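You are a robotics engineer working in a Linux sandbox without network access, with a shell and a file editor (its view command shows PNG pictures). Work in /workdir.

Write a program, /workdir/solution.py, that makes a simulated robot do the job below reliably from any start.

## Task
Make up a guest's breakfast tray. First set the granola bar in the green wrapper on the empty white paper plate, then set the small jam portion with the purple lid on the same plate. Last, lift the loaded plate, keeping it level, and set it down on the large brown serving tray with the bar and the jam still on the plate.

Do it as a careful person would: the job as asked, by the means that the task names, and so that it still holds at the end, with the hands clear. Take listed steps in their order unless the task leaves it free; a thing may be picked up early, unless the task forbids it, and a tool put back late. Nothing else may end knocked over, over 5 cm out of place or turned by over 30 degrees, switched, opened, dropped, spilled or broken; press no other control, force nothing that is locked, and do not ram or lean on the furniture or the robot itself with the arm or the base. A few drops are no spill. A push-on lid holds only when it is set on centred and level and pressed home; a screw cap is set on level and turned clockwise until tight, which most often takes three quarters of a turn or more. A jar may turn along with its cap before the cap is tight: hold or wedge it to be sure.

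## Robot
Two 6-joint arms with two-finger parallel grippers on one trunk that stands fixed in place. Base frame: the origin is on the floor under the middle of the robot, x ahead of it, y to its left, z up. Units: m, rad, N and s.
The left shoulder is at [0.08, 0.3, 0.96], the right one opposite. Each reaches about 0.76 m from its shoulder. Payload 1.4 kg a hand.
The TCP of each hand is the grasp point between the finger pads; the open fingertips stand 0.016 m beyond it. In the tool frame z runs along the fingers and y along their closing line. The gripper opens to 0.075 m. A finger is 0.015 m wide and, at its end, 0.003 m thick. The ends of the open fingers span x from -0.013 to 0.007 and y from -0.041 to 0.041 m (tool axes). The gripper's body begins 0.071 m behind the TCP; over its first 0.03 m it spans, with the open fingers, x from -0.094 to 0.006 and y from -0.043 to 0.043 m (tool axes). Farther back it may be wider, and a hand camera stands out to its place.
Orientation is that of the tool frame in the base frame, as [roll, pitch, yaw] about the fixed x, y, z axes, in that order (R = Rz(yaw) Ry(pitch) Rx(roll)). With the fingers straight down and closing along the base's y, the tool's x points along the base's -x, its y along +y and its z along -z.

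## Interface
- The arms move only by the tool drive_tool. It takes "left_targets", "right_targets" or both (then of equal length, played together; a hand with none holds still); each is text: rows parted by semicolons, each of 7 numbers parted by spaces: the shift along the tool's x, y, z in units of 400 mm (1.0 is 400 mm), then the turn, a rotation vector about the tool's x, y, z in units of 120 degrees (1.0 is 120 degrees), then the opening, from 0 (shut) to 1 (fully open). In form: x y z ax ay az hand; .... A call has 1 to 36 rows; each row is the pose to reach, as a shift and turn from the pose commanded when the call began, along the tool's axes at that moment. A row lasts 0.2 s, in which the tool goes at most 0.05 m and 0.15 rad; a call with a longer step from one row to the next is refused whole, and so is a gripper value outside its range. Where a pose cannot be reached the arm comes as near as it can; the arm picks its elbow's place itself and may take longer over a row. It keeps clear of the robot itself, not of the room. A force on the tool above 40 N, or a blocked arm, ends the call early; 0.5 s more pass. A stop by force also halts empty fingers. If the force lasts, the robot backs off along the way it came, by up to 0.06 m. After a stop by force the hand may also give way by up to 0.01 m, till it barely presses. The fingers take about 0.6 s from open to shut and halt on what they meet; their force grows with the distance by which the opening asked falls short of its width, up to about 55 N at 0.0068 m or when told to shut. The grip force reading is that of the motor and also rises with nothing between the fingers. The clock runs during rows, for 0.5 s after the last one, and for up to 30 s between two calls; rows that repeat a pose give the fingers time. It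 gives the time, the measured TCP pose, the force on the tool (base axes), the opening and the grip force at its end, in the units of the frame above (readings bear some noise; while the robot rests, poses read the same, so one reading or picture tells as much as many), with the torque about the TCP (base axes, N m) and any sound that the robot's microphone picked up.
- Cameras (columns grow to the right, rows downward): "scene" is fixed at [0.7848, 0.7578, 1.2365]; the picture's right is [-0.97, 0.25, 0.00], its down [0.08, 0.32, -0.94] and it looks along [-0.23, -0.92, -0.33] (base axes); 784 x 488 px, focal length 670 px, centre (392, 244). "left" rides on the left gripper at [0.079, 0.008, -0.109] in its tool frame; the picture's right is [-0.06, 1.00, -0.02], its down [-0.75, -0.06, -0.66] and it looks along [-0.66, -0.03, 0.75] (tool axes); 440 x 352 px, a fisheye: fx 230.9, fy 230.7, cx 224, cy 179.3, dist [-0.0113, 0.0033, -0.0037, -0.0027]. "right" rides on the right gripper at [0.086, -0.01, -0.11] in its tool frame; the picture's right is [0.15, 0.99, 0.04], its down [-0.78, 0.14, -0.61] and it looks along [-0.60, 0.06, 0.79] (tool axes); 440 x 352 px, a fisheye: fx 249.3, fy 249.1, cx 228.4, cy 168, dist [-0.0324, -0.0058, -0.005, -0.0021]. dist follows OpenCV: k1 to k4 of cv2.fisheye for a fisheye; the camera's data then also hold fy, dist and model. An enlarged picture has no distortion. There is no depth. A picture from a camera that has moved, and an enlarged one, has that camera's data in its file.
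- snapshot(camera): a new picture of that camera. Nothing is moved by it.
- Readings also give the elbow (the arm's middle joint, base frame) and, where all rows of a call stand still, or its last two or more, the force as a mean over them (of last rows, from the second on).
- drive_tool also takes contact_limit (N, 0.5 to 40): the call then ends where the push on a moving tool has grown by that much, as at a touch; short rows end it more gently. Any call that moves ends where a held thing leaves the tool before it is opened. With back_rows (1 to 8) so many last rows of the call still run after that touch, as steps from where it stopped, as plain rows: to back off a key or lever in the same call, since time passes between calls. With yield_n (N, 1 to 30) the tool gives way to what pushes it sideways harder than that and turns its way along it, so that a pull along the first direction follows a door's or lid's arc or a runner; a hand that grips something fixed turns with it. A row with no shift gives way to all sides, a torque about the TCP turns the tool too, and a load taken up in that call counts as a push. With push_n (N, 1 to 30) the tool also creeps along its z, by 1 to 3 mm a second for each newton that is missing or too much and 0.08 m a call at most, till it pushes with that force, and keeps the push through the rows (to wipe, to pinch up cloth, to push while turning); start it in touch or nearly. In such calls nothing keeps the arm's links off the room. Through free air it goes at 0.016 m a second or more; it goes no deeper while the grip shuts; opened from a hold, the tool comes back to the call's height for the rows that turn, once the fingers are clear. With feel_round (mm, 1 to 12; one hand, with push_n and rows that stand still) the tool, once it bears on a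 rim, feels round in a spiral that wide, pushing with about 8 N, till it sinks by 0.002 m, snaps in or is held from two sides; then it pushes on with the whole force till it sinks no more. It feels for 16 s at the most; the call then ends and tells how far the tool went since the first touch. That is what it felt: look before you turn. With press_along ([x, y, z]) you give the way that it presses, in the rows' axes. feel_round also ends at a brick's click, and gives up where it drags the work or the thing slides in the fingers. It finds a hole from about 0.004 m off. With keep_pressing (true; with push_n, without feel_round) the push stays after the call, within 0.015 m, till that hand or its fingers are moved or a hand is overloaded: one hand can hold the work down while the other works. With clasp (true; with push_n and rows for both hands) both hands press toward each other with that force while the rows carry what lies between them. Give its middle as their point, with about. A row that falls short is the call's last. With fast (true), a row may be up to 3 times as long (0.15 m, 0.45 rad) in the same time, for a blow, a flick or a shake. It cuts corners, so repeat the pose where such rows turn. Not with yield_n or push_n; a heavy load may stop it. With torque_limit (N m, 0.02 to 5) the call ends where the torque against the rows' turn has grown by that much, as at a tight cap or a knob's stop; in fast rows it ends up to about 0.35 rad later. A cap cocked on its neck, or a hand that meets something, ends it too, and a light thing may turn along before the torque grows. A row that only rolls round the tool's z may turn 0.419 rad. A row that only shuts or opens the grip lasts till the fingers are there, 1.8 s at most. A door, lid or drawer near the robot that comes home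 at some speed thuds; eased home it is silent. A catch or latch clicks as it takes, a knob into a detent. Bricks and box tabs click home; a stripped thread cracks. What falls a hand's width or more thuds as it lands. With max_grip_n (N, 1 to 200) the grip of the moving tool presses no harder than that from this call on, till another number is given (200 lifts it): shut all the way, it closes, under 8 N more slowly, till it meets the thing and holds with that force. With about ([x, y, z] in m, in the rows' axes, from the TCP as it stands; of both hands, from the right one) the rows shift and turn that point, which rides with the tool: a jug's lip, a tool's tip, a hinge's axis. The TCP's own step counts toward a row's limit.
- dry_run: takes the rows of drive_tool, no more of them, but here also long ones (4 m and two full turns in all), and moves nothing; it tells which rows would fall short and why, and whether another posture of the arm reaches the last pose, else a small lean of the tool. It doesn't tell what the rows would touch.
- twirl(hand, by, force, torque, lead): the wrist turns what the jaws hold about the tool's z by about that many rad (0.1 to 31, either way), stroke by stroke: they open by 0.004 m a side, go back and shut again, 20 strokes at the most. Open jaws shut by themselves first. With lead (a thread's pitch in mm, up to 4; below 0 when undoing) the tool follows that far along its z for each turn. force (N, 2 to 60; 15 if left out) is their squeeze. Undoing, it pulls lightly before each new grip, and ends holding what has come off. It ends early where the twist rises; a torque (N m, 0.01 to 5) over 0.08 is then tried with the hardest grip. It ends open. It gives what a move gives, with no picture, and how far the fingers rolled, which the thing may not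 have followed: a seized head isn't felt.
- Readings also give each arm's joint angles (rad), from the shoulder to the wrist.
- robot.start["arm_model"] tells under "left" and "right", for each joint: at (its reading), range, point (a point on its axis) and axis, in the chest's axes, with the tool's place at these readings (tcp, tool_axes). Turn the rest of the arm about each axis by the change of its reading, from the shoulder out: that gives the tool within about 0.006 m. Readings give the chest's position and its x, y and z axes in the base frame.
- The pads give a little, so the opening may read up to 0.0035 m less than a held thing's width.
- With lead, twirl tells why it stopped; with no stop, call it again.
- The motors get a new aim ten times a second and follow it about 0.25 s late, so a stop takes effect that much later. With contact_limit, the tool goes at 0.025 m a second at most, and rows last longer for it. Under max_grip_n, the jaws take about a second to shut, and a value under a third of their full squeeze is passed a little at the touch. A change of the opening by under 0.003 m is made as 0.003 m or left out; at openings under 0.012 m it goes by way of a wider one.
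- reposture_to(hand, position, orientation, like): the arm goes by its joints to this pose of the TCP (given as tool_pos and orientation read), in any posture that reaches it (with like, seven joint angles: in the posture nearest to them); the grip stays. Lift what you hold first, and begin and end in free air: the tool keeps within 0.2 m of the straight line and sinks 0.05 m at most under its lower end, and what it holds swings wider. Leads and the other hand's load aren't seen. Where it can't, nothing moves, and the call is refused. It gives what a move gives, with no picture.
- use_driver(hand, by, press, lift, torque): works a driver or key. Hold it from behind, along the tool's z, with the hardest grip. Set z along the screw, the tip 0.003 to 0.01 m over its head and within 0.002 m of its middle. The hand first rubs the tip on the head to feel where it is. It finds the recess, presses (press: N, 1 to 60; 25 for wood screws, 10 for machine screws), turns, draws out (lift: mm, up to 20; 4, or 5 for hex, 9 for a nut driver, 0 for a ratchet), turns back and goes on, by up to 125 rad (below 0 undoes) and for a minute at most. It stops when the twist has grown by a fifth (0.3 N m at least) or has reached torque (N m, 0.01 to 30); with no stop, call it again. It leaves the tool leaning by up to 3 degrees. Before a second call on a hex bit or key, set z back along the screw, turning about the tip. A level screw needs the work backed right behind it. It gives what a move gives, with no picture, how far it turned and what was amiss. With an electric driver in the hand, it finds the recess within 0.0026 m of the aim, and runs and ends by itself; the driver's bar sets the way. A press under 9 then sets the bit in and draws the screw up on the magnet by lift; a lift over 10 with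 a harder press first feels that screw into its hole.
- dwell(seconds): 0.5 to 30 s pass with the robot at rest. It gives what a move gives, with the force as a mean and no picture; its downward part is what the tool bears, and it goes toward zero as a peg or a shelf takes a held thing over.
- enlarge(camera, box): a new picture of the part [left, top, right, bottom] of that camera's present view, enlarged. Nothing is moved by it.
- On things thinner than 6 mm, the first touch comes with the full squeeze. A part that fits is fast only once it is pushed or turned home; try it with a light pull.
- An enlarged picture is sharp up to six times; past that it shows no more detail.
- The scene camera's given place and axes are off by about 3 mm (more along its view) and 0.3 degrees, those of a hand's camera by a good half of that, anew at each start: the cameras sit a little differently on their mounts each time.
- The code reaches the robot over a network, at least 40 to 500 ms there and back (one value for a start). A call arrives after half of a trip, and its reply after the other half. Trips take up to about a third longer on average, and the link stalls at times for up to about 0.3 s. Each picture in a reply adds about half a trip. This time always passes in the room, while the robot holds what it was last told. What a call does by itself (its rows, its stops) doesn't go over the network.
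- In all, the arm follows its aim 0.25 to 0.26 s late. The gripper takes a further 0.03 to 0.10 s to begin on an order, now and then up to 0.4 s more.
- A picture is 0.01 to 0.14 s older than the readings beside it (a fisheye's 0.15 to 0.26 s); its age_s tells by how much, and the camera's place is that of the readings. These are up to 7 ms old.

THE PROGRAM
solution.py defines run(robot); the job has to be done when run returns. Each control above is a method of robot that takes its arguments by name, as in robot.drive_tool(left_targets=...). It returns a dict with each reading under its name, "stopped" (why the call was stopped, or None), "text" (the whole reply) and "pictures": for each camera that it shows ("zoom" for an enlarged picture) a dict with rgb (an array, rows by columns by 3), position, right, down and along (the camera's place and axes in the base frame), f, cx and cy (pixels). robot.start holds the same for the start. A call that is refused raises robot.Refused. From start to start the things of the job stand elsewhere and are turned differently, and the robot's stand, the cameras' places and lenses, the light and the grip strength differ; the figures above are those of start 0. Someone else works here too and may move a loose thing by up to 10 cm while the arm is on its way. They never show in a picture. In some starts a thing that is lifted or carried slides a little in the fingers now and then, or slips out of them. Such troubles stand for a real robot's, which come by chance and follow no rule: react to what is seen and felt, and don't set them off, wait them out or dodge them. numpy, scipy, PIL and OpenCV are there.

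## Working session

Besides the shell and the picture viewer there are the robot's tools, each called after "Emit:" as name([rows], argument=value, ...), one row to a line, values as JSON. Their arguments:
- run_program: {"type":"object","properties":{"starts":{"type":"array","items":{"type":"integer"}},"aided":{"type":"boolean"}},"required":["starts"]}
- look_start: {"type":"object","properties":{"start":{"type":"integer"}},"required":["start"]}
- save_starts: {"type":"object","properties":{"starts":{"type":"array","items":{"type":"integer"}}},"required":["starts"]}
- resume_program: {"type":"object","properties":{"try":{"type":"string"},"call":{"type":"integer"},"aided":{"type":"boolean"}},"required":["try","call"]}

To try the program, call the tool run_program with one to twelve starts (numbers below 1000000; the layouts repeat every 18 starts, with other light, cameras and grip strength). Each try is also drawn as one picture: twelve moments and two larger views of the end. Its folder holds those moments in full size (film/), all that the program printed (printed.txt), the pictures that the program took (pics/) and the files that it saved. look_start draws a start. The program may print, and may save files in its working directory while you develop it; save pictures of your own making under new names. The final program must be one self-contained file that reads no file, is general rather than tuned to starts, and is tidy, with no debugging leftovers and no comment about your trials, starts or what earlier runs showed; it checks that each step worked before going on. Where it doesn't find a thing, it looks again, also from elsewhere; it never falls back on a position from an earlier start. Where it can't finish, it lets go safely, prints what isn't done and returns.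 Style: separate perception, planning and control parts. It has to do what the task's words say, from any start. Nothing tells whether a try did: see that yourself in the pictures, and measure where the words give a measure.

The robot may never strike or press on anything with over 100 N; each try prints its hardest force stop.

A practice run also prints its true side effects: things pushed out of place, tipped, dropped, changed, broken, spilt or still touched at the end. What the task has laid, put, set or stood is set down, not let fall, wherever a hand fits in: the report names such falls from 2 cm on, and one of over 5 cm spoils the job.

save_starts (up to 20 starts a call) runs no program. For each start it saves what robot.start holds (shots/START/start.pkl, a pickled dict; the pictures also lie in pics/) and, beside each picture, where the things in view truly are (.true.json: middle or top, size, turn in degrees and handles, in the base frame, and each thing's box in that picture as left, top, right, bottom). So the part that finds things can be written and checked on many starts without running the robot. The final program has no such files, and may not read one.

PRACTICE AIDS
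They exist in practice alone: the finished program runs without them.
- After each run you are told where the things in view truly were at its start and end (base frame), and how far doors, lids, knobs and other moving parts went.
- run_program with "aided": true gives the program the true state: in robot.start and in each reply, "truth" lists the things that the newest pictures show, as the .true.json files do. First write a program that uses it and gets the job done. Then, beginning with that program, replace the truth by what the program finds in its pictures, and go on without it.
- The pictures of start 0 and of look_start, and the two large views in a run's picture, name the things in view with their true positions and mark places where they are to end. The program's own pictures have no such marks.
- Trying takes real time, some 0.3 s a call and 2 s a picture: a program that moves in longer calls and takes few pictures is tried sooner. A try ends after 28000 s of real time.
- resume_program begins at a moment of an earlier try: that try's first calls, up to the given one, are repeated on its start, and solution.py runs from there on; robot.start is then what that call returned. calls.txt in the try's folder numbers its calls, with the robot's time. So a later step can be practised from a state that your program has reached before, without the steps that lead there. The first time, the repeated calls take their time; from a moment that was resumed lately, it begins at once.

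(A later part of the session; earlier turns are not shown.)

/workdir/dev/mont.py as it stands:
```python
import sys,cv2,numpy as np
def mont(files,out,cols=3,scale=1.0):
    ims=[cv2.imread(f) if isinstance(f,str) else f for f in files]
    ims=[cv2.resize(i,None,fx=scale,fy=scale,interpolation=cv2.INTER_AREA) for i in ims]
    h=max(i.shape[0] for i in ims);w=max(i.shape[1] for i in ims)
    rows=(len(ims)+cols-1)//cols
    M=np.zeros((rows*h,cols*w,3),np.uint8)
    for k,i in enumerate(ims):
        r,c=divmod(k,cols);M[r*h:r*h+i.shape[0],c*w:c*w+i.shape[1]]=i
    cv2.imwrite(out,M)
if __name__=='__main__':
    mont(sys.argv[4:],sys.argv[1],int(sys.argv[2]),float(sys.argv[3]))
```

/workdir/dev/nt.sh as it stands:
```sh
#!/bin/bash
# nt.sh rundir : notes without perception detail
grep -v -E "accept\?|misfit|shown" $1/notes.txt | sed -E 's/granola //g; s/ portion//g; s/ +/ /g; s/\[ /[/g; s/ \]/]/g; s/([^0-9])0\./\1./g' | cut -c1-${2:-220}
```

Emit:
run_program(starts=[0,3,4,6,7,8], aided=true)

```text
start 0: the program ran to its end; ended at 144 s after 119 calls; force stops 0; side effects: none; picture: runs/014_start0/film.png
truly, at the start (base frame, m): granola bar middle [0.638, 0.21, 0.872], turned -77.0 degrees; paper plate middle [0.537, 0.028, 0.873], turned -17.0 degrees; jam portion middle [0.503, 0.225, 0.871], turned -74.0 degrees; serving tray middle [0.705, -0.324, 0.873], turned -102.0 degrees; plastic cup middle [0.748, 0.445, 0.911], turned 29.0 degrees; upper cutlery drawer middle [0.679, -0.481, 0.654], slid to 0.0 (shut 0.0, open 0.42); crockery cupboard door middle [0.487, 0.238, 0.48], turned to 0.0 degrees (shut 0.0, open 100.0)
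truly, at the end (base frame, m): granola bar middle [0.741, -0.329, 0.886], turned -95.0 degrees; paper plate middle [0.712, -0.321, 0.881], turned -83.0 degrees; jam portion middle [0.687, -0.315, 0.884], turned -175.0 degrees; serving tray middle [0.705, -0.323, 0.873], turned -102.0 degrees; plastic cup middle [0.748, 0.445, 0.911], turned 29.0 degrees
truly, parts that move: upper cutlery drawer slides from 0 (shut) to 420 (open) mm: 0 at the start, 0 to 0 on the way, 0 at the end; crockery cupboard door turns from 0 (shut) to 100 (open) degrees: 0 at the start, 0 to 0 on the way, 0 at the end
Done: the plate stands on the tray with the granola bar and the jam on it.

start 3: the program ran to its end; ended at 136 s after 111 calls; force stops 0; side effects: none; picture: runs/014_start3/film.png
truly, at the start (base frame, m): granola bar middle [0.631, 0.41, 0.877], turned 173.0 degrees; paper plate middle [0.595, 0.055, 0.878], turned 12.0 degrees; jam portion middle [0.621, 0.313, 0.877], turned -135.0 degrees; serving tray middle [0.638, -0.36, 0.878], turned 94.0 degrees; upper cutlery drawer middle [0.72, -0.456, 0.659], slid to 0.0 (shut 0.0, open 0.42)
truly, at the end (base frame, m): granola bar middle [0.613, -0.382, 0.891], turned 133.0 degrees; paper plate middle [0.638, -0.365, 0.886], turned -14.0 degrees; jam portion middle [0.664, -0.355, 0.89], turned -152.0 degrees; serving tray middle [0.638, -0.361, 0.878], turned 94.0 degrees
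truly, parts that move: upper cutlery drawer slides from 0 (shut) to 420 (open) mm: 0 at the start, 0 to 0 on the way, 0 at the end; crockery cupboard door turns from 0 (shut) to 100 (open) degrees: 16.4 at the start, 16.4 to 16.4 on the way, 16.4 at the end
Done: the plate stands on the tray with the granola bar and the jam on it.

start 4: the program ran to its end; ended at 187 s after 167 calls; force stops 0; side effects: none; picture: runs/014_start4/film.png
truly, at the start (base frame, m): granola bar middle [0.668, 0.303, 0.878], turned -13.0 degrees; paper plate middle [0.589, 0.036, 0.878], turned -13.0 degrees; jam portion middle [0.661, 0.185, 0.877], turned -47.0 degrees; serving tray middle [0.734, -0.331, 0.879], turned 79.0 degrees; upper cutlery drawer middle [0.713, -0.497, 0.66], slid to 0.0 (shut 0.0, open 0.42); crockery cupboard door middle [0.558, 0.23, 0.486], turned to 0.0 degrees (shut 0.0, open 100.0); plastic cup middle [0.834, 0.386, 0.913], turned 88.0 degrees
truly, at the end (base frame, m): granola bar middle [0.724, -0.325, 0.891], turned -81.0 degrees; paper plate middle [0.742, -0.331, 0.886], turned -64.0 degrees; jam portion middle [0.772, -0.315, 0.89], turned -124.0 degrees; serving tray middle [0.734, -0.331, 0.879], turned 79.0 degrees; plastic cup middle [0.834, 0.386, 0.913], turned 88.0 degrees
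truly, parts that move: upper cutlery drawer slides from 0 (shut) to 420 (open) mm: 0 at the start, 0 to 0 on the way, 0 at the end; crockery cupboard door turns from 0 (shut) to 100 (open) degrees: 0 at the start, 0 to 0 on the way, 0 at the end
Done: the plate stands on the tray with the granola bar and the jam on it.

start 6: the program ran to its end; ended at 181 s after 117 calls; force stops 0; side effects: none; picture: runs/014_start6/film.png
truly, at the start (base frame, m): granola bar middle [0.543, 0.289, 0.869], turned 173.0 degrees; paper plate middle [0.553, 0.086, 0.87], turned -5.0 degrees; jam portion middle [0.664, 0.33, 0.868], turned -116.0 degrees; serving tray middle [0.68, -0.353, 0.87], turned 14.0 degrees; upper cutlery drawer middle [0.713, -0.412, 0.651], slid to 0.0 (shut 0.0, open 0.42)
truly, at the end (base frame, m): granola bar middle [0.67, -0.361, 0.883], turned 130.0 degrees; paper plate middle [0.689, -0.347, 0.878], turned -28.0 degrees; jam portion middle [0.717, -0.326, 0.882], turned -156.0 degrees; serving tray middle [0.68, -0.353, 0.87], turned 14.0 degrees
truly, parts that move: upper cutlery drawer slides from 0 (shut) to 420 (open) mm: 0 at the start, 0 to 0 on the way, 0 at the end; crockery cupboard door turns from 0 (shut) to 100 (open) degrees: 0 at the start, 0 to 0 on the way, 0 at the end
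Done: the plate stands on the tray with the granola bar and the jam on it.

start 7: the program ran to its end; ended at 199 s after 173 calls; force stops 0; side effects: none; picture: runs/014_start7/film.png
truly, at the start (base frame, m): granola bar middle [0.59, 0.297, 0.867], turned 114.0 degrees; paper plate middle [0.625, 0.01, 0.868], turned 100.0 degrees; jam portion middle [0.633, 0.18, 0.866], turned -114.0 degrees; serving tray middle [0.729, -0.358, 0.868], turned 90.0 degrees
truly, at the end (base frame, m): granola bar middle [0.712, -0.363, 0.881], turned 96.0 degrees; paper plate middle [0.732, -0.357, 0.876], turned 58.0 degrees; jam portion middle [0.769, -0.323, 0.88], turned 166.0 degrees; serving tray middle [0.729, -0.358, 0.868], turned 90.0 degrees; plastic cup middle [0.819, 0.411, 0.904], turned 28.0 degrees
truly, parts that move: crockery cupboard door turns from 0 (shut) to 100 (open) degrees: 14.7 at the start, 14.7 to 14.7 on the way, 14.7 at the end; upper cutlery drawer slides from 0 (shut) to 420 (open) mm: 0 at the start, 0 to 0 on the way, 0 at the end
Done: the plate stands on the tray with the granola bar and the jam on it.

start 8: the program ran to its end; ended at 171 s after 130 calls; force stops 0; side effects: none; picture: runs/014_start8/film.png
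truly, at the start (base frame, m): granola bar middle [0.515, 0.358, 0.875], turned -109.0 degrees; paper plate middle [0.578, 0.138, 0.876], turned -171.0 degrees; jam portion middle [0.585, 0.383, 0.875], turned -1.0 degrees; serving tray middle [0.727, -0.167, 0.876], turned -174.0 degrees; upper cutlery drawer middle [0.67, -0.387, 0.658], slid to 0.0837 (shut 0.0, open 0.42); plastic fork middle [0.709, -0.239, 0.627], turned -83.0 degrees; plastic fork middle [0.735, -0.237, 0.627], turned -83.0 degrees; plastic fork tray middle [0.735, -0.236, 0.633], turned -84.0 degrees; plastic fork middle [0.727, -0.399, 0.627], turned -83.0 degrees; plastic fork middle [0.693, -0.081, 0.627], turned -83.0 degrees
truly, at the end (base frame, m): granola bar middle [0.721, -0.19, 0.889], turned 138.0 degrees; paper plate middle [0.736, -0.169, 0.884], turned 178.0 degrees; jam portion middle [0.763, -0.149, 0.888], turned -157.0 degrees; serving tray middle [0.727, -0.167, 0.876], turned -174.0 degrees; plastic cup middle [0.794, 0.512, 0.911], turned 37.0 degrees
truly, parts that move: upper cutlery drawer slides from 0 (shut) to 420 (open) mm: 83.7 at the start, 83.7 to 83.7 on the way, 83.7 at the end; crockery cupboard door turns from 0 (shut) to 100 (open) degrees: 0 at the start, 0 to 0 on the way, 0 at the end
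Done: the plate stands on the tray with the granola bar and the jam on it.
```

View /workdir/runs/014_start0/film.png

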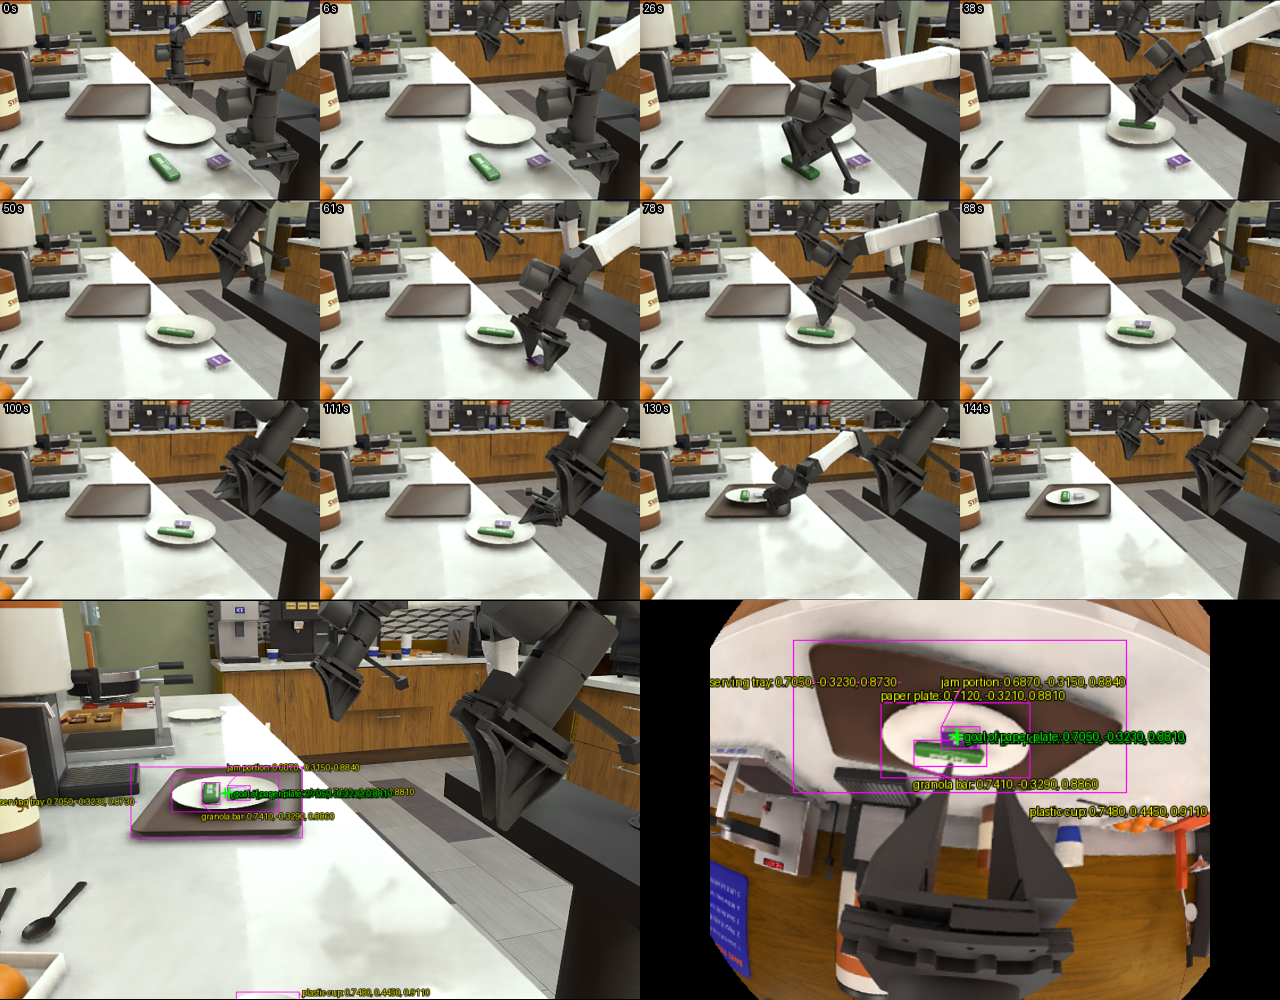

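```bash
cd /workdir; for s in 0 4 7; do echo "--- $s"; dev/nt.sh runs/014_start$s 200 | grep -E "^(==|TRUTH|pick|place|hook|aside|tray moved|held|REPO|touched)|stopped|reach"; done
```

```text
--- 0
== bar left
pick bar cost 1.359 skew/lean/side [10. 45. .] off 0 need 18 slack .01427 gaps [.017 .044 .024] open .07391 True
pick bar cost 2.595 skew/lean/side [15. 45. .] off 0 need 22 slack .01447 gaps [.014 .042 .024] open .07397 True
touched [.0751 -1.5392 1.2653]
TRUTH 01down | bar [.638, .21, .872] y-77 t0 | plat [.537, .028, .873] y-17 t0 | port [.503, .225, .871] y-74 t0 | tray [.705, -.324, .873] y-102 t0
TRUTH 02held | bar [.643, .207, .904] y-62 t0 | plat [.537, .028, .873] y-17 t0 | port [.503, .225, .871] y-74 t0 | tray [.705, -.324, .873] y-102 t0
== put bar
place bar cost .7217 d [-.012 -.024] swing/tip [. .] slack/over/near/lens [.112 .001 .137 .028]
place bar cost 1.875 d [.012 .024] swing/tip [. .] slack/over/near/lens [.122 .001 .108 .03]
place bar cost .9415 d [.012 .024] swing/tip [. .] slack/over/near/lens [.122 .001 .107 .03]
touched [2.1284 -1.5351 3.2225]
TRUTH 03set | bar [.558, .05, .878] y-31 t0 | plat [.537, .028, .873] y-17 t0 | port [.503, .225, .871] y-74 t0 | tray [.705, -.324, .873] y-102 t0
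== jam left
pick jam cost .26 skew/lean/side [. 30. .] off 0 need 20 slack .1355 gaps [.013 .045 .059] open .0628 True
pick jam cost .2949 skew/lean/side [. 30. .] off 0 need 20 slack .1345 gaps [.013 .044 .059] open .0627 True
touched [.6785 .7622 -.6892]
TRUTH 04down | bar [.557, .05, .878] y-31 t0 | plat [.537, .028, .873] y-17 t0 | port [.503, .225, .871] y-74 t0 | tray [.705, -.324, .873] y-102 t0
TRUTH 05held | bar [.557, .05, .878] y-31 t0 | plat [.537, .028, .873] y-17 t0 | port [.5, .228, .903] y-74 t1 | tray [.705, -.324, .873] y-102 t0
== put jam
place jam cost .6025 d [-.018 -.024] swing/tip [8. .] slack/over/near/lens [.059 . .011 .054]
place jam cost 1.276 d [-.018 -.024] swing/tip [8. .] slack/over/near/lens [.058 . .011 .054]
touched [1.9169 -2.2162 .1473]
TRUTH 06set | bar [.558, .05, .878] y-31 t0 | plat [.537, .028, .873] y-17 t0 | port [.52, .003, .876] y-114 t0 | tray [.705, -.324, .873] y-102 t0
== plate right
TRUTH 07in | bar [.557, .05, .878] y-31 t0 | plat [.537, .028, .873] y-17 t0 | port [.52, .003, .876] y-114 t0 | tray [.705, -.324, .873] y-102 t0
TRUTH 08shut | bar [.554, .052, .881] y-28 t2 | plat [.536, .027, .876] y-17 t2 | port [.52, .007, .878] y-109 t2 | tray [.705, -.324, .873] y-102 t0
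== put plate
TRUTH 09up | bar [.551, .048, .902] y-28 t1 | plat [.532, .023, .897] y-17 t1 | port [.516, .003, .901] y-109 t1 | tray [.705, -.324, .873] y-102 t0
held [.0131 -.0411 .0936] [-.0658 -.8461 -.5289] was [.0006 -.0317 .0958] [-.0051 -.8897 -.4566]
tray moved [. -.0004 . .0004 .0007 . .]
held [.0014 -.0346 .0882] [-.0048 -.8748 -.4845] was [.0131 -.0411 .0936] [-.0658 -.8461 -.5289]
tray moved [.0001 -.0007 . .0004 .0011 . .]
TRUTH 10over | bar [.743, -.303, .904] y-86 t6 | plat [.712, -.3, .9] y-74 t6 | port [.687, -.297, .903] y-166 t6 | tray [.705, -.324, .873] y-102 t0
touched [2.2179 .6094 4.8724]
TRUTH 11landed | bar [.742, -.329, .891] y-95 t3 | plat [.712, -.321, .885] y-83 t3 | port [.688, -.314, .887] y-176 t3 | tray [.705, -.324, .873] y-102 t0
TRUTH 12out | bar [.741, -.329, .886] y-95 t0 | plat [.712, -.321, .881] y-83 t0 | port [.687, -.315, .884] y-175 t0 | tray [.705, -.323, .873] y-102 t0
--- 4
== bar left
pick bar cost .42 skew/lean/side [. 42. .] off 0 need 34 slack .0238 gaps [.013 .051 .031] open .05976 True
pick bar cost .4662 skew/lean/side [. 42. .] off 0 need 34 slack .02105 gaps [.013 .047 .031] open .0597 True
pick bar cost .4251 skew/lean/side [. 42. .] off 0 need 34 slack .01731 gaps [.013 .048 .031] open .06022 True
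touched [.9959 -.517 -.4546]
TRUTH 01down | bar [.668, .303, .878] y-13 t0 | plat [.589, .036, .878] y-13 t0 | port [.661, .185, .877] y-47 t0 | tray [.734, -.331, .879] y79 t0
TRUTH 02held | bar [.67, .308, .911] y-12 t0 | plat [.589, .036, .878] y-13 t0 | port [.661, .185, .877] y-47 t0 | tray [.734, -.331, .879] y79 t0
== put bar
place bar cost .7169 d [.012 .024] swing/tip [. .] slack/over/near/lens [.042 . .076 .036]
l t 36.5 true [.5633 .0865 .9223] lag [.4 2.4 -6.3] F [-1.7 1.3 -2.] elb 1.323 1.33 w .0157 0 stopped: stopped in row 14 (left hand): the held thing left the tool; the commanded pose is now the measur
== bar left
pick bar cost .27 skew/lean/side [. 33. .] off 0 need 32 slack .04383 gaps [.013 .066 .057] open .0597 True
pick bar cost .3643 skew/lean/side [. 33. .] off 0 need 34 slack .04143 gaps [.013 .067 .059] open .05991 True
touched [7.5748 -3.3582 2.7373]
TRUTH 03down | bar [.563, .099, .891] y-22 t5 | plat [.594, .038, .884] y-9 t4 | port [.661, .185, .877] y-47 t0 | tray [.734, -.331, .879] y79 t0
l t 56.4 true [.5681 .1002 .9299] lag [-1. -1.8 .7] F [-2.8 1.2 -1.3] elb .986 .97 w .0189 .1 stopped: stopped in row 5 (left hand): the held thing left the tool; the commanded pose is now the measure
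== bar left
pick bar cost .2978 skew/lean/side [. 33. .] off 0 need 34 slack .0484 gaps [.013 .065 .057] open .05966 True
pick bar cost .5053 skew/lean/side [. 36. .] off 0 need 36 slack .0597 gaps [.013 .069 .054] open .05981 True
touched [6.1425 -3.2061 -.5962]
TRUTH 04down | bar [.559, .103, .892] y-18 t4 | plat [.602, .043, .886] y-2 t6 | port [.661, .185, .877] y-47 t0 | tray [.734, -.331, .879] y79 t0
TRUTH 05held | bar [.555, .105, .915] y-24 t11 | plat [.6, .043, .878] y-3 t0 | port [.661, .185, .877] y-47 t0 | tray [.734, -.331, .879] y79 t0
== put bar
place bar cost .7117 d [-.012 -.024] swing/tip [. .] slack/over/near/lens [.015 . .121 .042]
place bar cost 1.077 d [-.012 -.024] swing/tip [. .] slack/over/near/lens [.014 . .113 .042]
touched [1.9778 -.4742 3.0045]
TRUTH 06set | bar [.587, .023, .891] y-26 t6 | plat [.6, .043, .878] y-3 t0 | port [.661, .185, .877] y-47 t0 | tray [.734, -.331, .879] y79 t0
== jam left
pick jam cost 2.971 skew/lean/side [-5. 48. .] off -.003718 need 36 slack .01286 gaps [.011 .008 .016] open .075 True
pick jam cost 2.773 skew/lean/side [-5. 48. .] off -.003798 need 36 slack .01567 gaps [.011 .01 .017] open .075 True
touched [2.0071 .5688 -1.9449]
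TRUTH 07down | bar [.587, .023, .883] y-26 t0 | plat [.6, .043, .878] y-3 t0 | port [.661, .185, .877] y-47 t0 | tray [.734, -.331, .879] y79 t0
TRUTH 08held | bar [.587, .023, .883] y-26 t0 | plat [.6, .043, .878] y-3 t0 | port [.666, .186, .912] y-50 t0 | tray [.734, -.331, .879] y79 t0
== put jam
place jam cost 3.048 d [.006 .036] swing/tip [-48. .] slack/over/near/lens [.013 .004 .009 .022]
place jam cost 3.523 d [.006 .036] swing/tip [-48. 3.] slack/over/near/lens [.019 .004 .009 .014]
touched [4.946 -2.7551 -3.2893]
TRUTH 09set | bar [.586, .021, .883] y-27 t0 | plat [.6, .04, .878] y-4 t0 | port [.61, .068, .882] y-75 t0 | tray [.734, -.331, .879] y79 t0
== plate right
TRUTH 10in | bar [.586, .021, .883] y-27 t0 | plat [.6, .04, .878] y-4 t0 | port [.608, .067, .882] y-73 t0 | tray [.734, -.331, .879] y79 t0
TRUTH 11shut | bar [.586, .029, .886] y-20 t2 | plat [.599, .042, .881] y-3 t2 | port [.601, .076, .885] y-63 t2 | tray [.734, -.331, .879] y79 t0
== put plate
TRUTH 12up | bar [.579, .024, .907] y-20 t3 | plat [.593, .036, .901] y-3 t3 | port [.594, .071, .903] y-63 t3 | tray [.734, -.331, .879] y79 t0
held [-.0027 -.0345 .094] [-.0378 -.8776 -.478] was [-.0012 -.0327 .0973] [-.0118 -.8921 -.4517]
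tray moved [.0022 -.0015 . -.0157 .0047 . .]
held [-.0005 -.0348 .0951] [-.0299 -.8793 -.4753] was [-.0027 -.0345 .094] [-.0378 -.8776 -.478]
tray moved [.0009 -.001 . -.0055 .0006 . .]
TRUTH 13over | bar [.722, -.323, .909] y-80 t3 | plat [.74, -.327, .905] y-62 t3 | port [.77, -.311, .91] y-122 t3 | tray [.734, -.331, .879] y79 t0
touched [-.1583 -1.3417 .9743]
TRUTH 14landed | bar [.724, -.325, .896] y-81 t5 | plat [.742, -.331, .893] y-64 t5 | port [.772, -.315, .899] y-124 t5 | tray [.734, -.331, .879] y79 t0
TRUTH 15out | bar [.724, -.325, .891] y-81 t0 | plat [.742, -.331, .886] y-64 t0 | port [.772, -.315, .89] y-124 t0 | tray [.734, -.331, .879] y79 t0
--- 7
== bar left
pick bar cost .35 skew/lean/side [. 39. .] off 0 need 38 slack .03007 gaps [.013 .093 .038] open .06038 True
pick bar cost .5737 skew/lean/side [. 39. .] off 0 need 40 slack .03701 gaps [.013 .099 .038] open .06016 True
touched [1.181 .4558 8.138]
TRUTH 01down | bar [.59, .297, .867] y114 t0 | plat [.625, .01, .868] y100 t0 | port [.633, .18, .866] y-114 t0 | tray [.729, -.358, .868] y90 t0
l t 25.7 true [.5849 .2973 .9125] lag [-.6 2.8 -.4] F [8.9 2.4 1.7] elb .888 .87 w .0191 0 stopped: stopped in row 5 (left hand): the held thing left the tool; the commanded pose is now the measured o
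== bar left
pick bar cost .42 skew/lean/side [. 42. .] off 0 need 42 slack .04253 gaps [.013 .092 .031] open .05998 True
pick bar cost .4541 skew/lean/side [. 42. .] off 0 need 42 slack .03441 gaps [.013 .096 .031] open .06005 True
pick bar cost 3.328 skew/lean/side [5. 51. 5.] off 0 need 42 slack .01352 gaps [.012 .065 .013] open .05999 True
pick bar cost 2.635 skew/lean/side [5. 51. 5.] off 0 need 44 slack .01349 gaps [.012 .068 .013] open .06006 True
pick bar cost 2.528 skew/lean/side [5. 51. 5.] off 0 need 44 slack .01659 gaps [.012 .071 .013] open .0602 True
touched [-.1973 -.4948 5.2816]
TRUTH 02down | bar [.658, .29, .867] y115 t0 | plat [.625, .01, .868] y100 t0 | port [.633, .18, .866] y-114 t0 | tray [.729, -.358, .868] y90 t0
TRUTH 03held | bar [.658, .291, .906] y116 t0 | plat [.625, .01, .868] y100 t0 | port [.633, .18, .866] y-114 t0 | tray [.729, -.358, .868] y90 t0
== put bar
place bar cost .7112 d [-.012 -.024] swing/tip [. .] slack/over/near/lens [.041 . .106 .018]
l t 65.9 true [.5946 .082 .9052] lag [19.6 73.8 -10.6] F [2.2 -1.1 -.3] elb 1.405 1.33 w .0141 .1 stopped: stopped in row 12 (left hand): the held thing left the tool; the commanded pose is now the me
== bar left
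pick bar cost 6.365 skew/lean/side [-10. 39. 5.] off .01081 need 42 slack .05533 gaps [.011 .004 .042] open .05971 True
pick bar cost 6.613 skew/lean/side [-10. 39. 5.] off .0108 need 42 slack .04983 gaps [.011 .003 .042] open .0597 True
touched [1.9428 -.6414 .7988]
TRUTH 04down | bar [.595, .144, .867] y130 t0 | plat [.618, -.009, .868] y105 t0 | port [.633, .179, .866] y-113 t0 | tray [.729, -.358, .868] y90 t0
TRUTH 05held | bar [.599, .146, .902] y125 t1 | plat [.617, -.013, .868] y107 t0 | port [.633, .179, .866] y-113 t0 | tray [.729, -.358, .868] y90 t0
== put bar
place bar cost 2.179 d [-.018 -.024] swing/tip [-8. 6.] slack/over/near/lens [.014 .002 .138 .025]
place bar cost 2.834 d [-.018 -.024] swing/tip [-8. 6.] slack/over/near/lens [.018 .001 .149 .025]
touched [5.4829 -4.1763 -3.1577]
TRUTH 06set | bar [.606, -.039, .873] y139 t1 | plat [.617, -.014, .868] y107 t0 | port [.633, .179, .866] y-113 t0 | tray [.729, -.358, .868] y90 t0
== jam left
pick jam cost .3778 skew/lean/side [. 39. .] off 0 need 40 slack .05525 gaps [.013 .048 .038] open .05957 True
pick jam cost .6068 skew/lean/side [. 39. .] off 0 need 42 slack .04891 gaps [.013 .046 .038] open .05992 True
touched [1.4437 -.4972 1.4501]
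TRUTH 07down | bar [.606, -.039, .873] y139 t0 | plat [.617, -.014, .868] y107 t0 | port [.633, .179, .866] y-113 t0 | tray [.729, -.358, .868] y90 t0
TRUTH 08held | bar [.606, -.039, .873] y139 t0 | plat [.617, -.014, .868] y107 t0 | port [.633, .185, .897] y-112 t1 | tray [.729, -.358, .868] y90 t0
== put jam
place jam cost 2.207 d [-. .042] swing/tip [-24. 3.] slack/over/near/lens [.013 .003 .011 .037]
place jam cost 2.639 d [-. .042] swing/tip [-24. 3.] slack/over/near/lens [.017 .003 .011 .037]
touched [4.2515 -2.5079 .8588]
TRUTH 09set | bar [.607, -.039, .873] y139 t0 | plat [.618, -.014, .868] y106 t0 | port [.618, .034, .872] y-146 t1 | tray [.729, -.358, .868] y90 t0
== plate right
TRUTH 10in | bar [.607, -.039, .873] y139 t0 | plat [.618, -.014, .868] y106 t0 | port [.617, .034, .872] y-146 t0 | tray [.729, -.358, .868] y90 t0
TRUTH 11shut | bar [.61, -.032, .877] y145 t3 | plat [.619, -.012, .872] y108 t3 | port [.615, .038, .873] y-144 t3 | tray [.729, -.358, .868] y90 t0
== put plate
TRUTH 12up | bar [.603, -.038, .897] y145 t4 | plat [.612, -.018, .891] y108 t4 | port [.608, .033, .891] y-144 t4 | tray [.729, -.358, .868] y90 t0
held [-.0131 -.0428 .0912] [.044 -.8569 -.5136] was [-.0001 -.0297 .0971] [-.0145 -.891 -.4539]
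tray moved [.0001 -.0052 . -.0004 -.0014 . .]
held [-.0015 -.0356 .0949] [-.0655 -.8802 -.4701] was [-.0131 -.0428 .0912] [.044 -.8569 -.5136]
tray moved [-.0004 -.0056 . -.0039 .0004 . .]
TRUTH 13over | bar [.697, -.363, .895] y91 t9 | plat [.718, -.359, .887] y54 t9 | port [.757, -.327, .885] y162 t9 | tray [.729, -.358, .868] y90 t0
touched [1.4852 .5015 3.5486]
TRUTH 14landed | bar [.712, -.363, .883] y96 t1 | plat [.732, -.357, .877] y58 t1 | port [.769, -.323, .881] y166 t1 | tray [.729, -.358, .868] y90 t0
TRUTH 15out | bar [.712, -.363, .881] y96 t0 | plat [.732, -.357, .876] y58 t0 | port [.769, -.323, .88] y166 t0 | tray [.729, -.358, .868] y90 t0
```

```bash
cd /workdir; fs=""; for s in 0 3 4 6 7 8; do for n in $(grep -B1 "^held" runs/014_start$s/notes.txt | grep LOOK | awk '{print $2}'); do fs="$fs runs/014_start$s/look$(printf %02d $n).jpg"; done; echo "-- $s"; grep -B3 "^held" runs/014_start$s/notes.txt | grep -E "shown|LOOK|held" | cut -c1-220; dev/nt.sh runs/014_start$s | grep -E "TRUTH ..(shut|up|over|landed)" | cut -d'|' -f1,3; done; python3 dev/mont.py dev/m1.png 4 1 $fs
```

```text
-- 0
plate shown 0.4833 traced 0.2419 merit 0.02188 [0.5434 0.0176]
LOOK 14 right err [ 0.2132  2.2628 -3.6063] +- [0.5727 0.5915 3.039 ] | plate [ 0.543  0.018  0.893  0.     1.    -3.182 -4.167]
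held [ 0.0131 -0.0411  0.0936] [-0.0658 -0.8461 -0.5289] was [ 0.0006 -0.0317  0.0958] [-0.0051 -0.8897 -0.4566]
plate shown 0.4833 traced 0.4244 merit 0.2044 [ 0.7093 -0.3   ]
LOOK 16 right err [-0.3664  2.2265 -2.9275] +- [1.0153 1.032  4.4795] | plate [ 0.709 -0.3    0.893  0.     1.     4.459  1.039]
held [ 0.0014 -0.0346  0.0882] [-0.0048 -0.8748 -0.4845] was [ 0.0131 -0.0411  0.0936] [-0.0658 -0.8461 -0.5289]
TRUTH 08shut | plat [.536, .027, .876] y-17 t2 
TRUTH 09up | plat [.532, .023, .897] y-17 t1 
TRUTH 10over | plat [.712, -.3, .9] y-74 t6 
TRUTH 11landed | plat [.712, -.321, .885] y-83 t3 
-- 3
plate shown 0.7333 traced 0.4964 merit 0.2398 [0.5983 0.0601]
LOOK 13 right err [ 0.4221 -0.2202 -1.7366] +- [0.5605 0.5507 2.7395] | plate [ 0.598  0.06   0.908  0.     1.    -1.55   7.276]
held [-0.0036  0.0517  0.0997] [-0.0226  0.9316 -0.3627] was [-0.0036  0.0267  0.0977] [ 0.0088  0.8964 -0.4431]
plate shown 0.6333 traced 0.5641 merit 0.3424 [ 0.6321 -0.3575]
LOOK 15 right err [0.2725 0.0382 7.3315] +- [0.9931 0.975  4.2581] | plate [ 0.632 -0.358  0.887  0.     1.     0.485 -4.722]
held [-0.007   0.0311  0.0992] [-0.0387  0.8878 -0.4585] was [-0.0036  0.0517  0.0997] [-0.0226  0.9316 -0.3627]
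TRUTH 08shut | plat [.597, .054, .882] y10 t3 
TRUTH 09up | plat [.591, .049, .901] y10 t3 
TRUTH 10over | plat [.631, -.362, .892] y-14 t5 
TRUTH 11landed | plat [.638, -.365, .887] y-14 t1 
-- 4
plate shown 0.6833 traced 0.4846 merit 0.2455 [0.5941 0.0463]
LOOK 19 right err [4.2752 1.4157 3.1566] +- [0.5369 0.5328 2.6616] | plate [ 0.594  0.046  0.9    0.     1.    -2.937  0.458]
held [-0.0027 -0.0345  0.094 ] [-0.0378 -0.8776 -0.478 ] was [-0.0012 -0.0327  0.0973] [-0.0118 -0.8921 -0.4517]
plate shown 0.7 traced 0.6546 merit 0.4096 [ 0.7425 -0.3215]
LOOK 21 right err [4.2224 1.4283 3.2976] +- [0.9902 0.9903 4.2998] | plate [ 0.742 -0.321  0.899  0.     1.     0.721  1.405]
held [-0.0005 -0.0348  0.0951] [-0.0299 -0.8793 -0.4753] was [-0.0027 -0.0345  0.094 ] [-0.0378 -0.8776 -0.478 ]
TRUTH 11shut | plat [.599, .042, .881] y-3 t2 
TRUTH 12up | plat [.593, .036, .901] y-3 t3 
TRUTH 13over | plat [.74, -.327, .905] y-62 t3 
TRUTH 14landed | plat [.742, -.331, .893] y-64 t5 
-- 6
plate shown 0.7167 traced 0.6565 merit 0.4056 [0.5496 0.0856]
LOOK 13 right err [-2.5961  0.1234  1.1689] +- [0.5328 0.5513 2.7439] | plate [ 0.55   0.086  0.895  0.     1.    -3.47  -0.494]
held [-0.0001 -0.0351  0.0959] [-0.0548 -0.8807 -0.4705] was [-0.0001 -0.0304  0.0959] [-0.0123 -0.8913 -0.4533]
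plate shown 0.7167 traced 0.6596 merit 0.4087 [ 0.677  -0.3494]
LOOK 15 right err [-2.5867  0.1385  1.2066] +- [0.9975 0.9915 4.324 ] | plate [ 0.677 -0.349  0.895  0.     1.    -0.032  0.865]
held [-0.0001 -0.0345  0.095 ] [-0.0561 -0.8793 -0.473 ] was [-0.0001 -0.0351  0.0959] [-0.0548 -0.8807 -0.4705]
TRUTH 08shut | plat [.554, .088, .873] y-3 t3 
TRUTH 09up | plat [.55, .083, .894] y-3 t4 
TRUTH 10over | plat [.677, -.345, .891] y-28 t4 
TRUTH 11landed | plat [.689, -.347, .88] y-28 t2 
-- 7
plate shown 0.5333 traced 0.3044 merit 0.08438 [ 0.6087 -0.006 ]
LOOK 21 right err [-3.1896  1.4844 -7.6895] +- [0.6252 0.5939 3.1167] | plate [ 0.609 -0.006  0.893  0.     1.     2.452 -0.818]
held [-0.0131 -0.0428  0.0912] [ 0.044  -0.8569 -0.5136] was [-0.0001 -0.0297  0.0971] [-0.0145 -0.891  -0.4539]
plate shown 0.4833 traced 0.4463 merit 0.2263 [ 0.7152 -0.3647]
LOOK 23 right err [-3.0165  0.6744 -4.71  ] +- [1.0142 1.0113 4.4729] | plate [ 0.715 -0.365  0.885  0.     1.    -1.883  6.477]
held [-0.0015 -0.0356  0.0949] [-0.0655 -0.8802 -0.4701] was [-0.0131 -0.0428  0.0912] [ 0.044  -0.8569 -0.5136]
TRUTH 11shut | plat [.619, -.012, .872] y108 t3 
TRUTH 12up | plat [.612, -.018, .891] y108 t4 
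TRUTH 13over | plat [.718, -.359, .887] y54 t9 
TRUTH 14landed | plat [.732, -.357, .877] y58 t1 
-- 8
plate shown 0.6333 traced 0.5442 merit 0.3225 [0.567  0.1347]
LOOK 17 right err [ -6.0447   0.7573 -15.3677] +- [0.5452 0.5406 2.6724] | plate [ 0.567  0.135  0.892  0.     1.    -1.003  0.562]
held [-0.     -0.0344  0.0942] [ 0.0039 -0.8804 -0.4742] was [ 0.0006 -0.0321  0.0964] [-0.0077 -0.89   -0.456 ]
plate shown 0.6167 traced 0.5562 merit 0.3362 [ 0.717  -0.1757]
LOOK 19 right err [ -6.0206   0.7716 -15.7016] +- [0.924  0.9103 4.0547] | plate [ 0.717 -0.176  0.89   0.     1.    -0.269  1.273]
held [ 0.0008 -0.0341  0.092 ] [-0.0008 -0.8807 -0.4737] was [-0.     -0.0344  0.0942] [ 0.0039 -0.8804 -0.4742]
TRUTH 08shut | plat [.578, .137, .878] y-172 t2 
TRUTH 09up | plat [.575, .132, .901] y-172 t1 
TRUTH 10over | plat [.723, -.171, .9] y178 t4 
TRUTH 11landed | plat [.736, -.169, .888] y178 t3 
```

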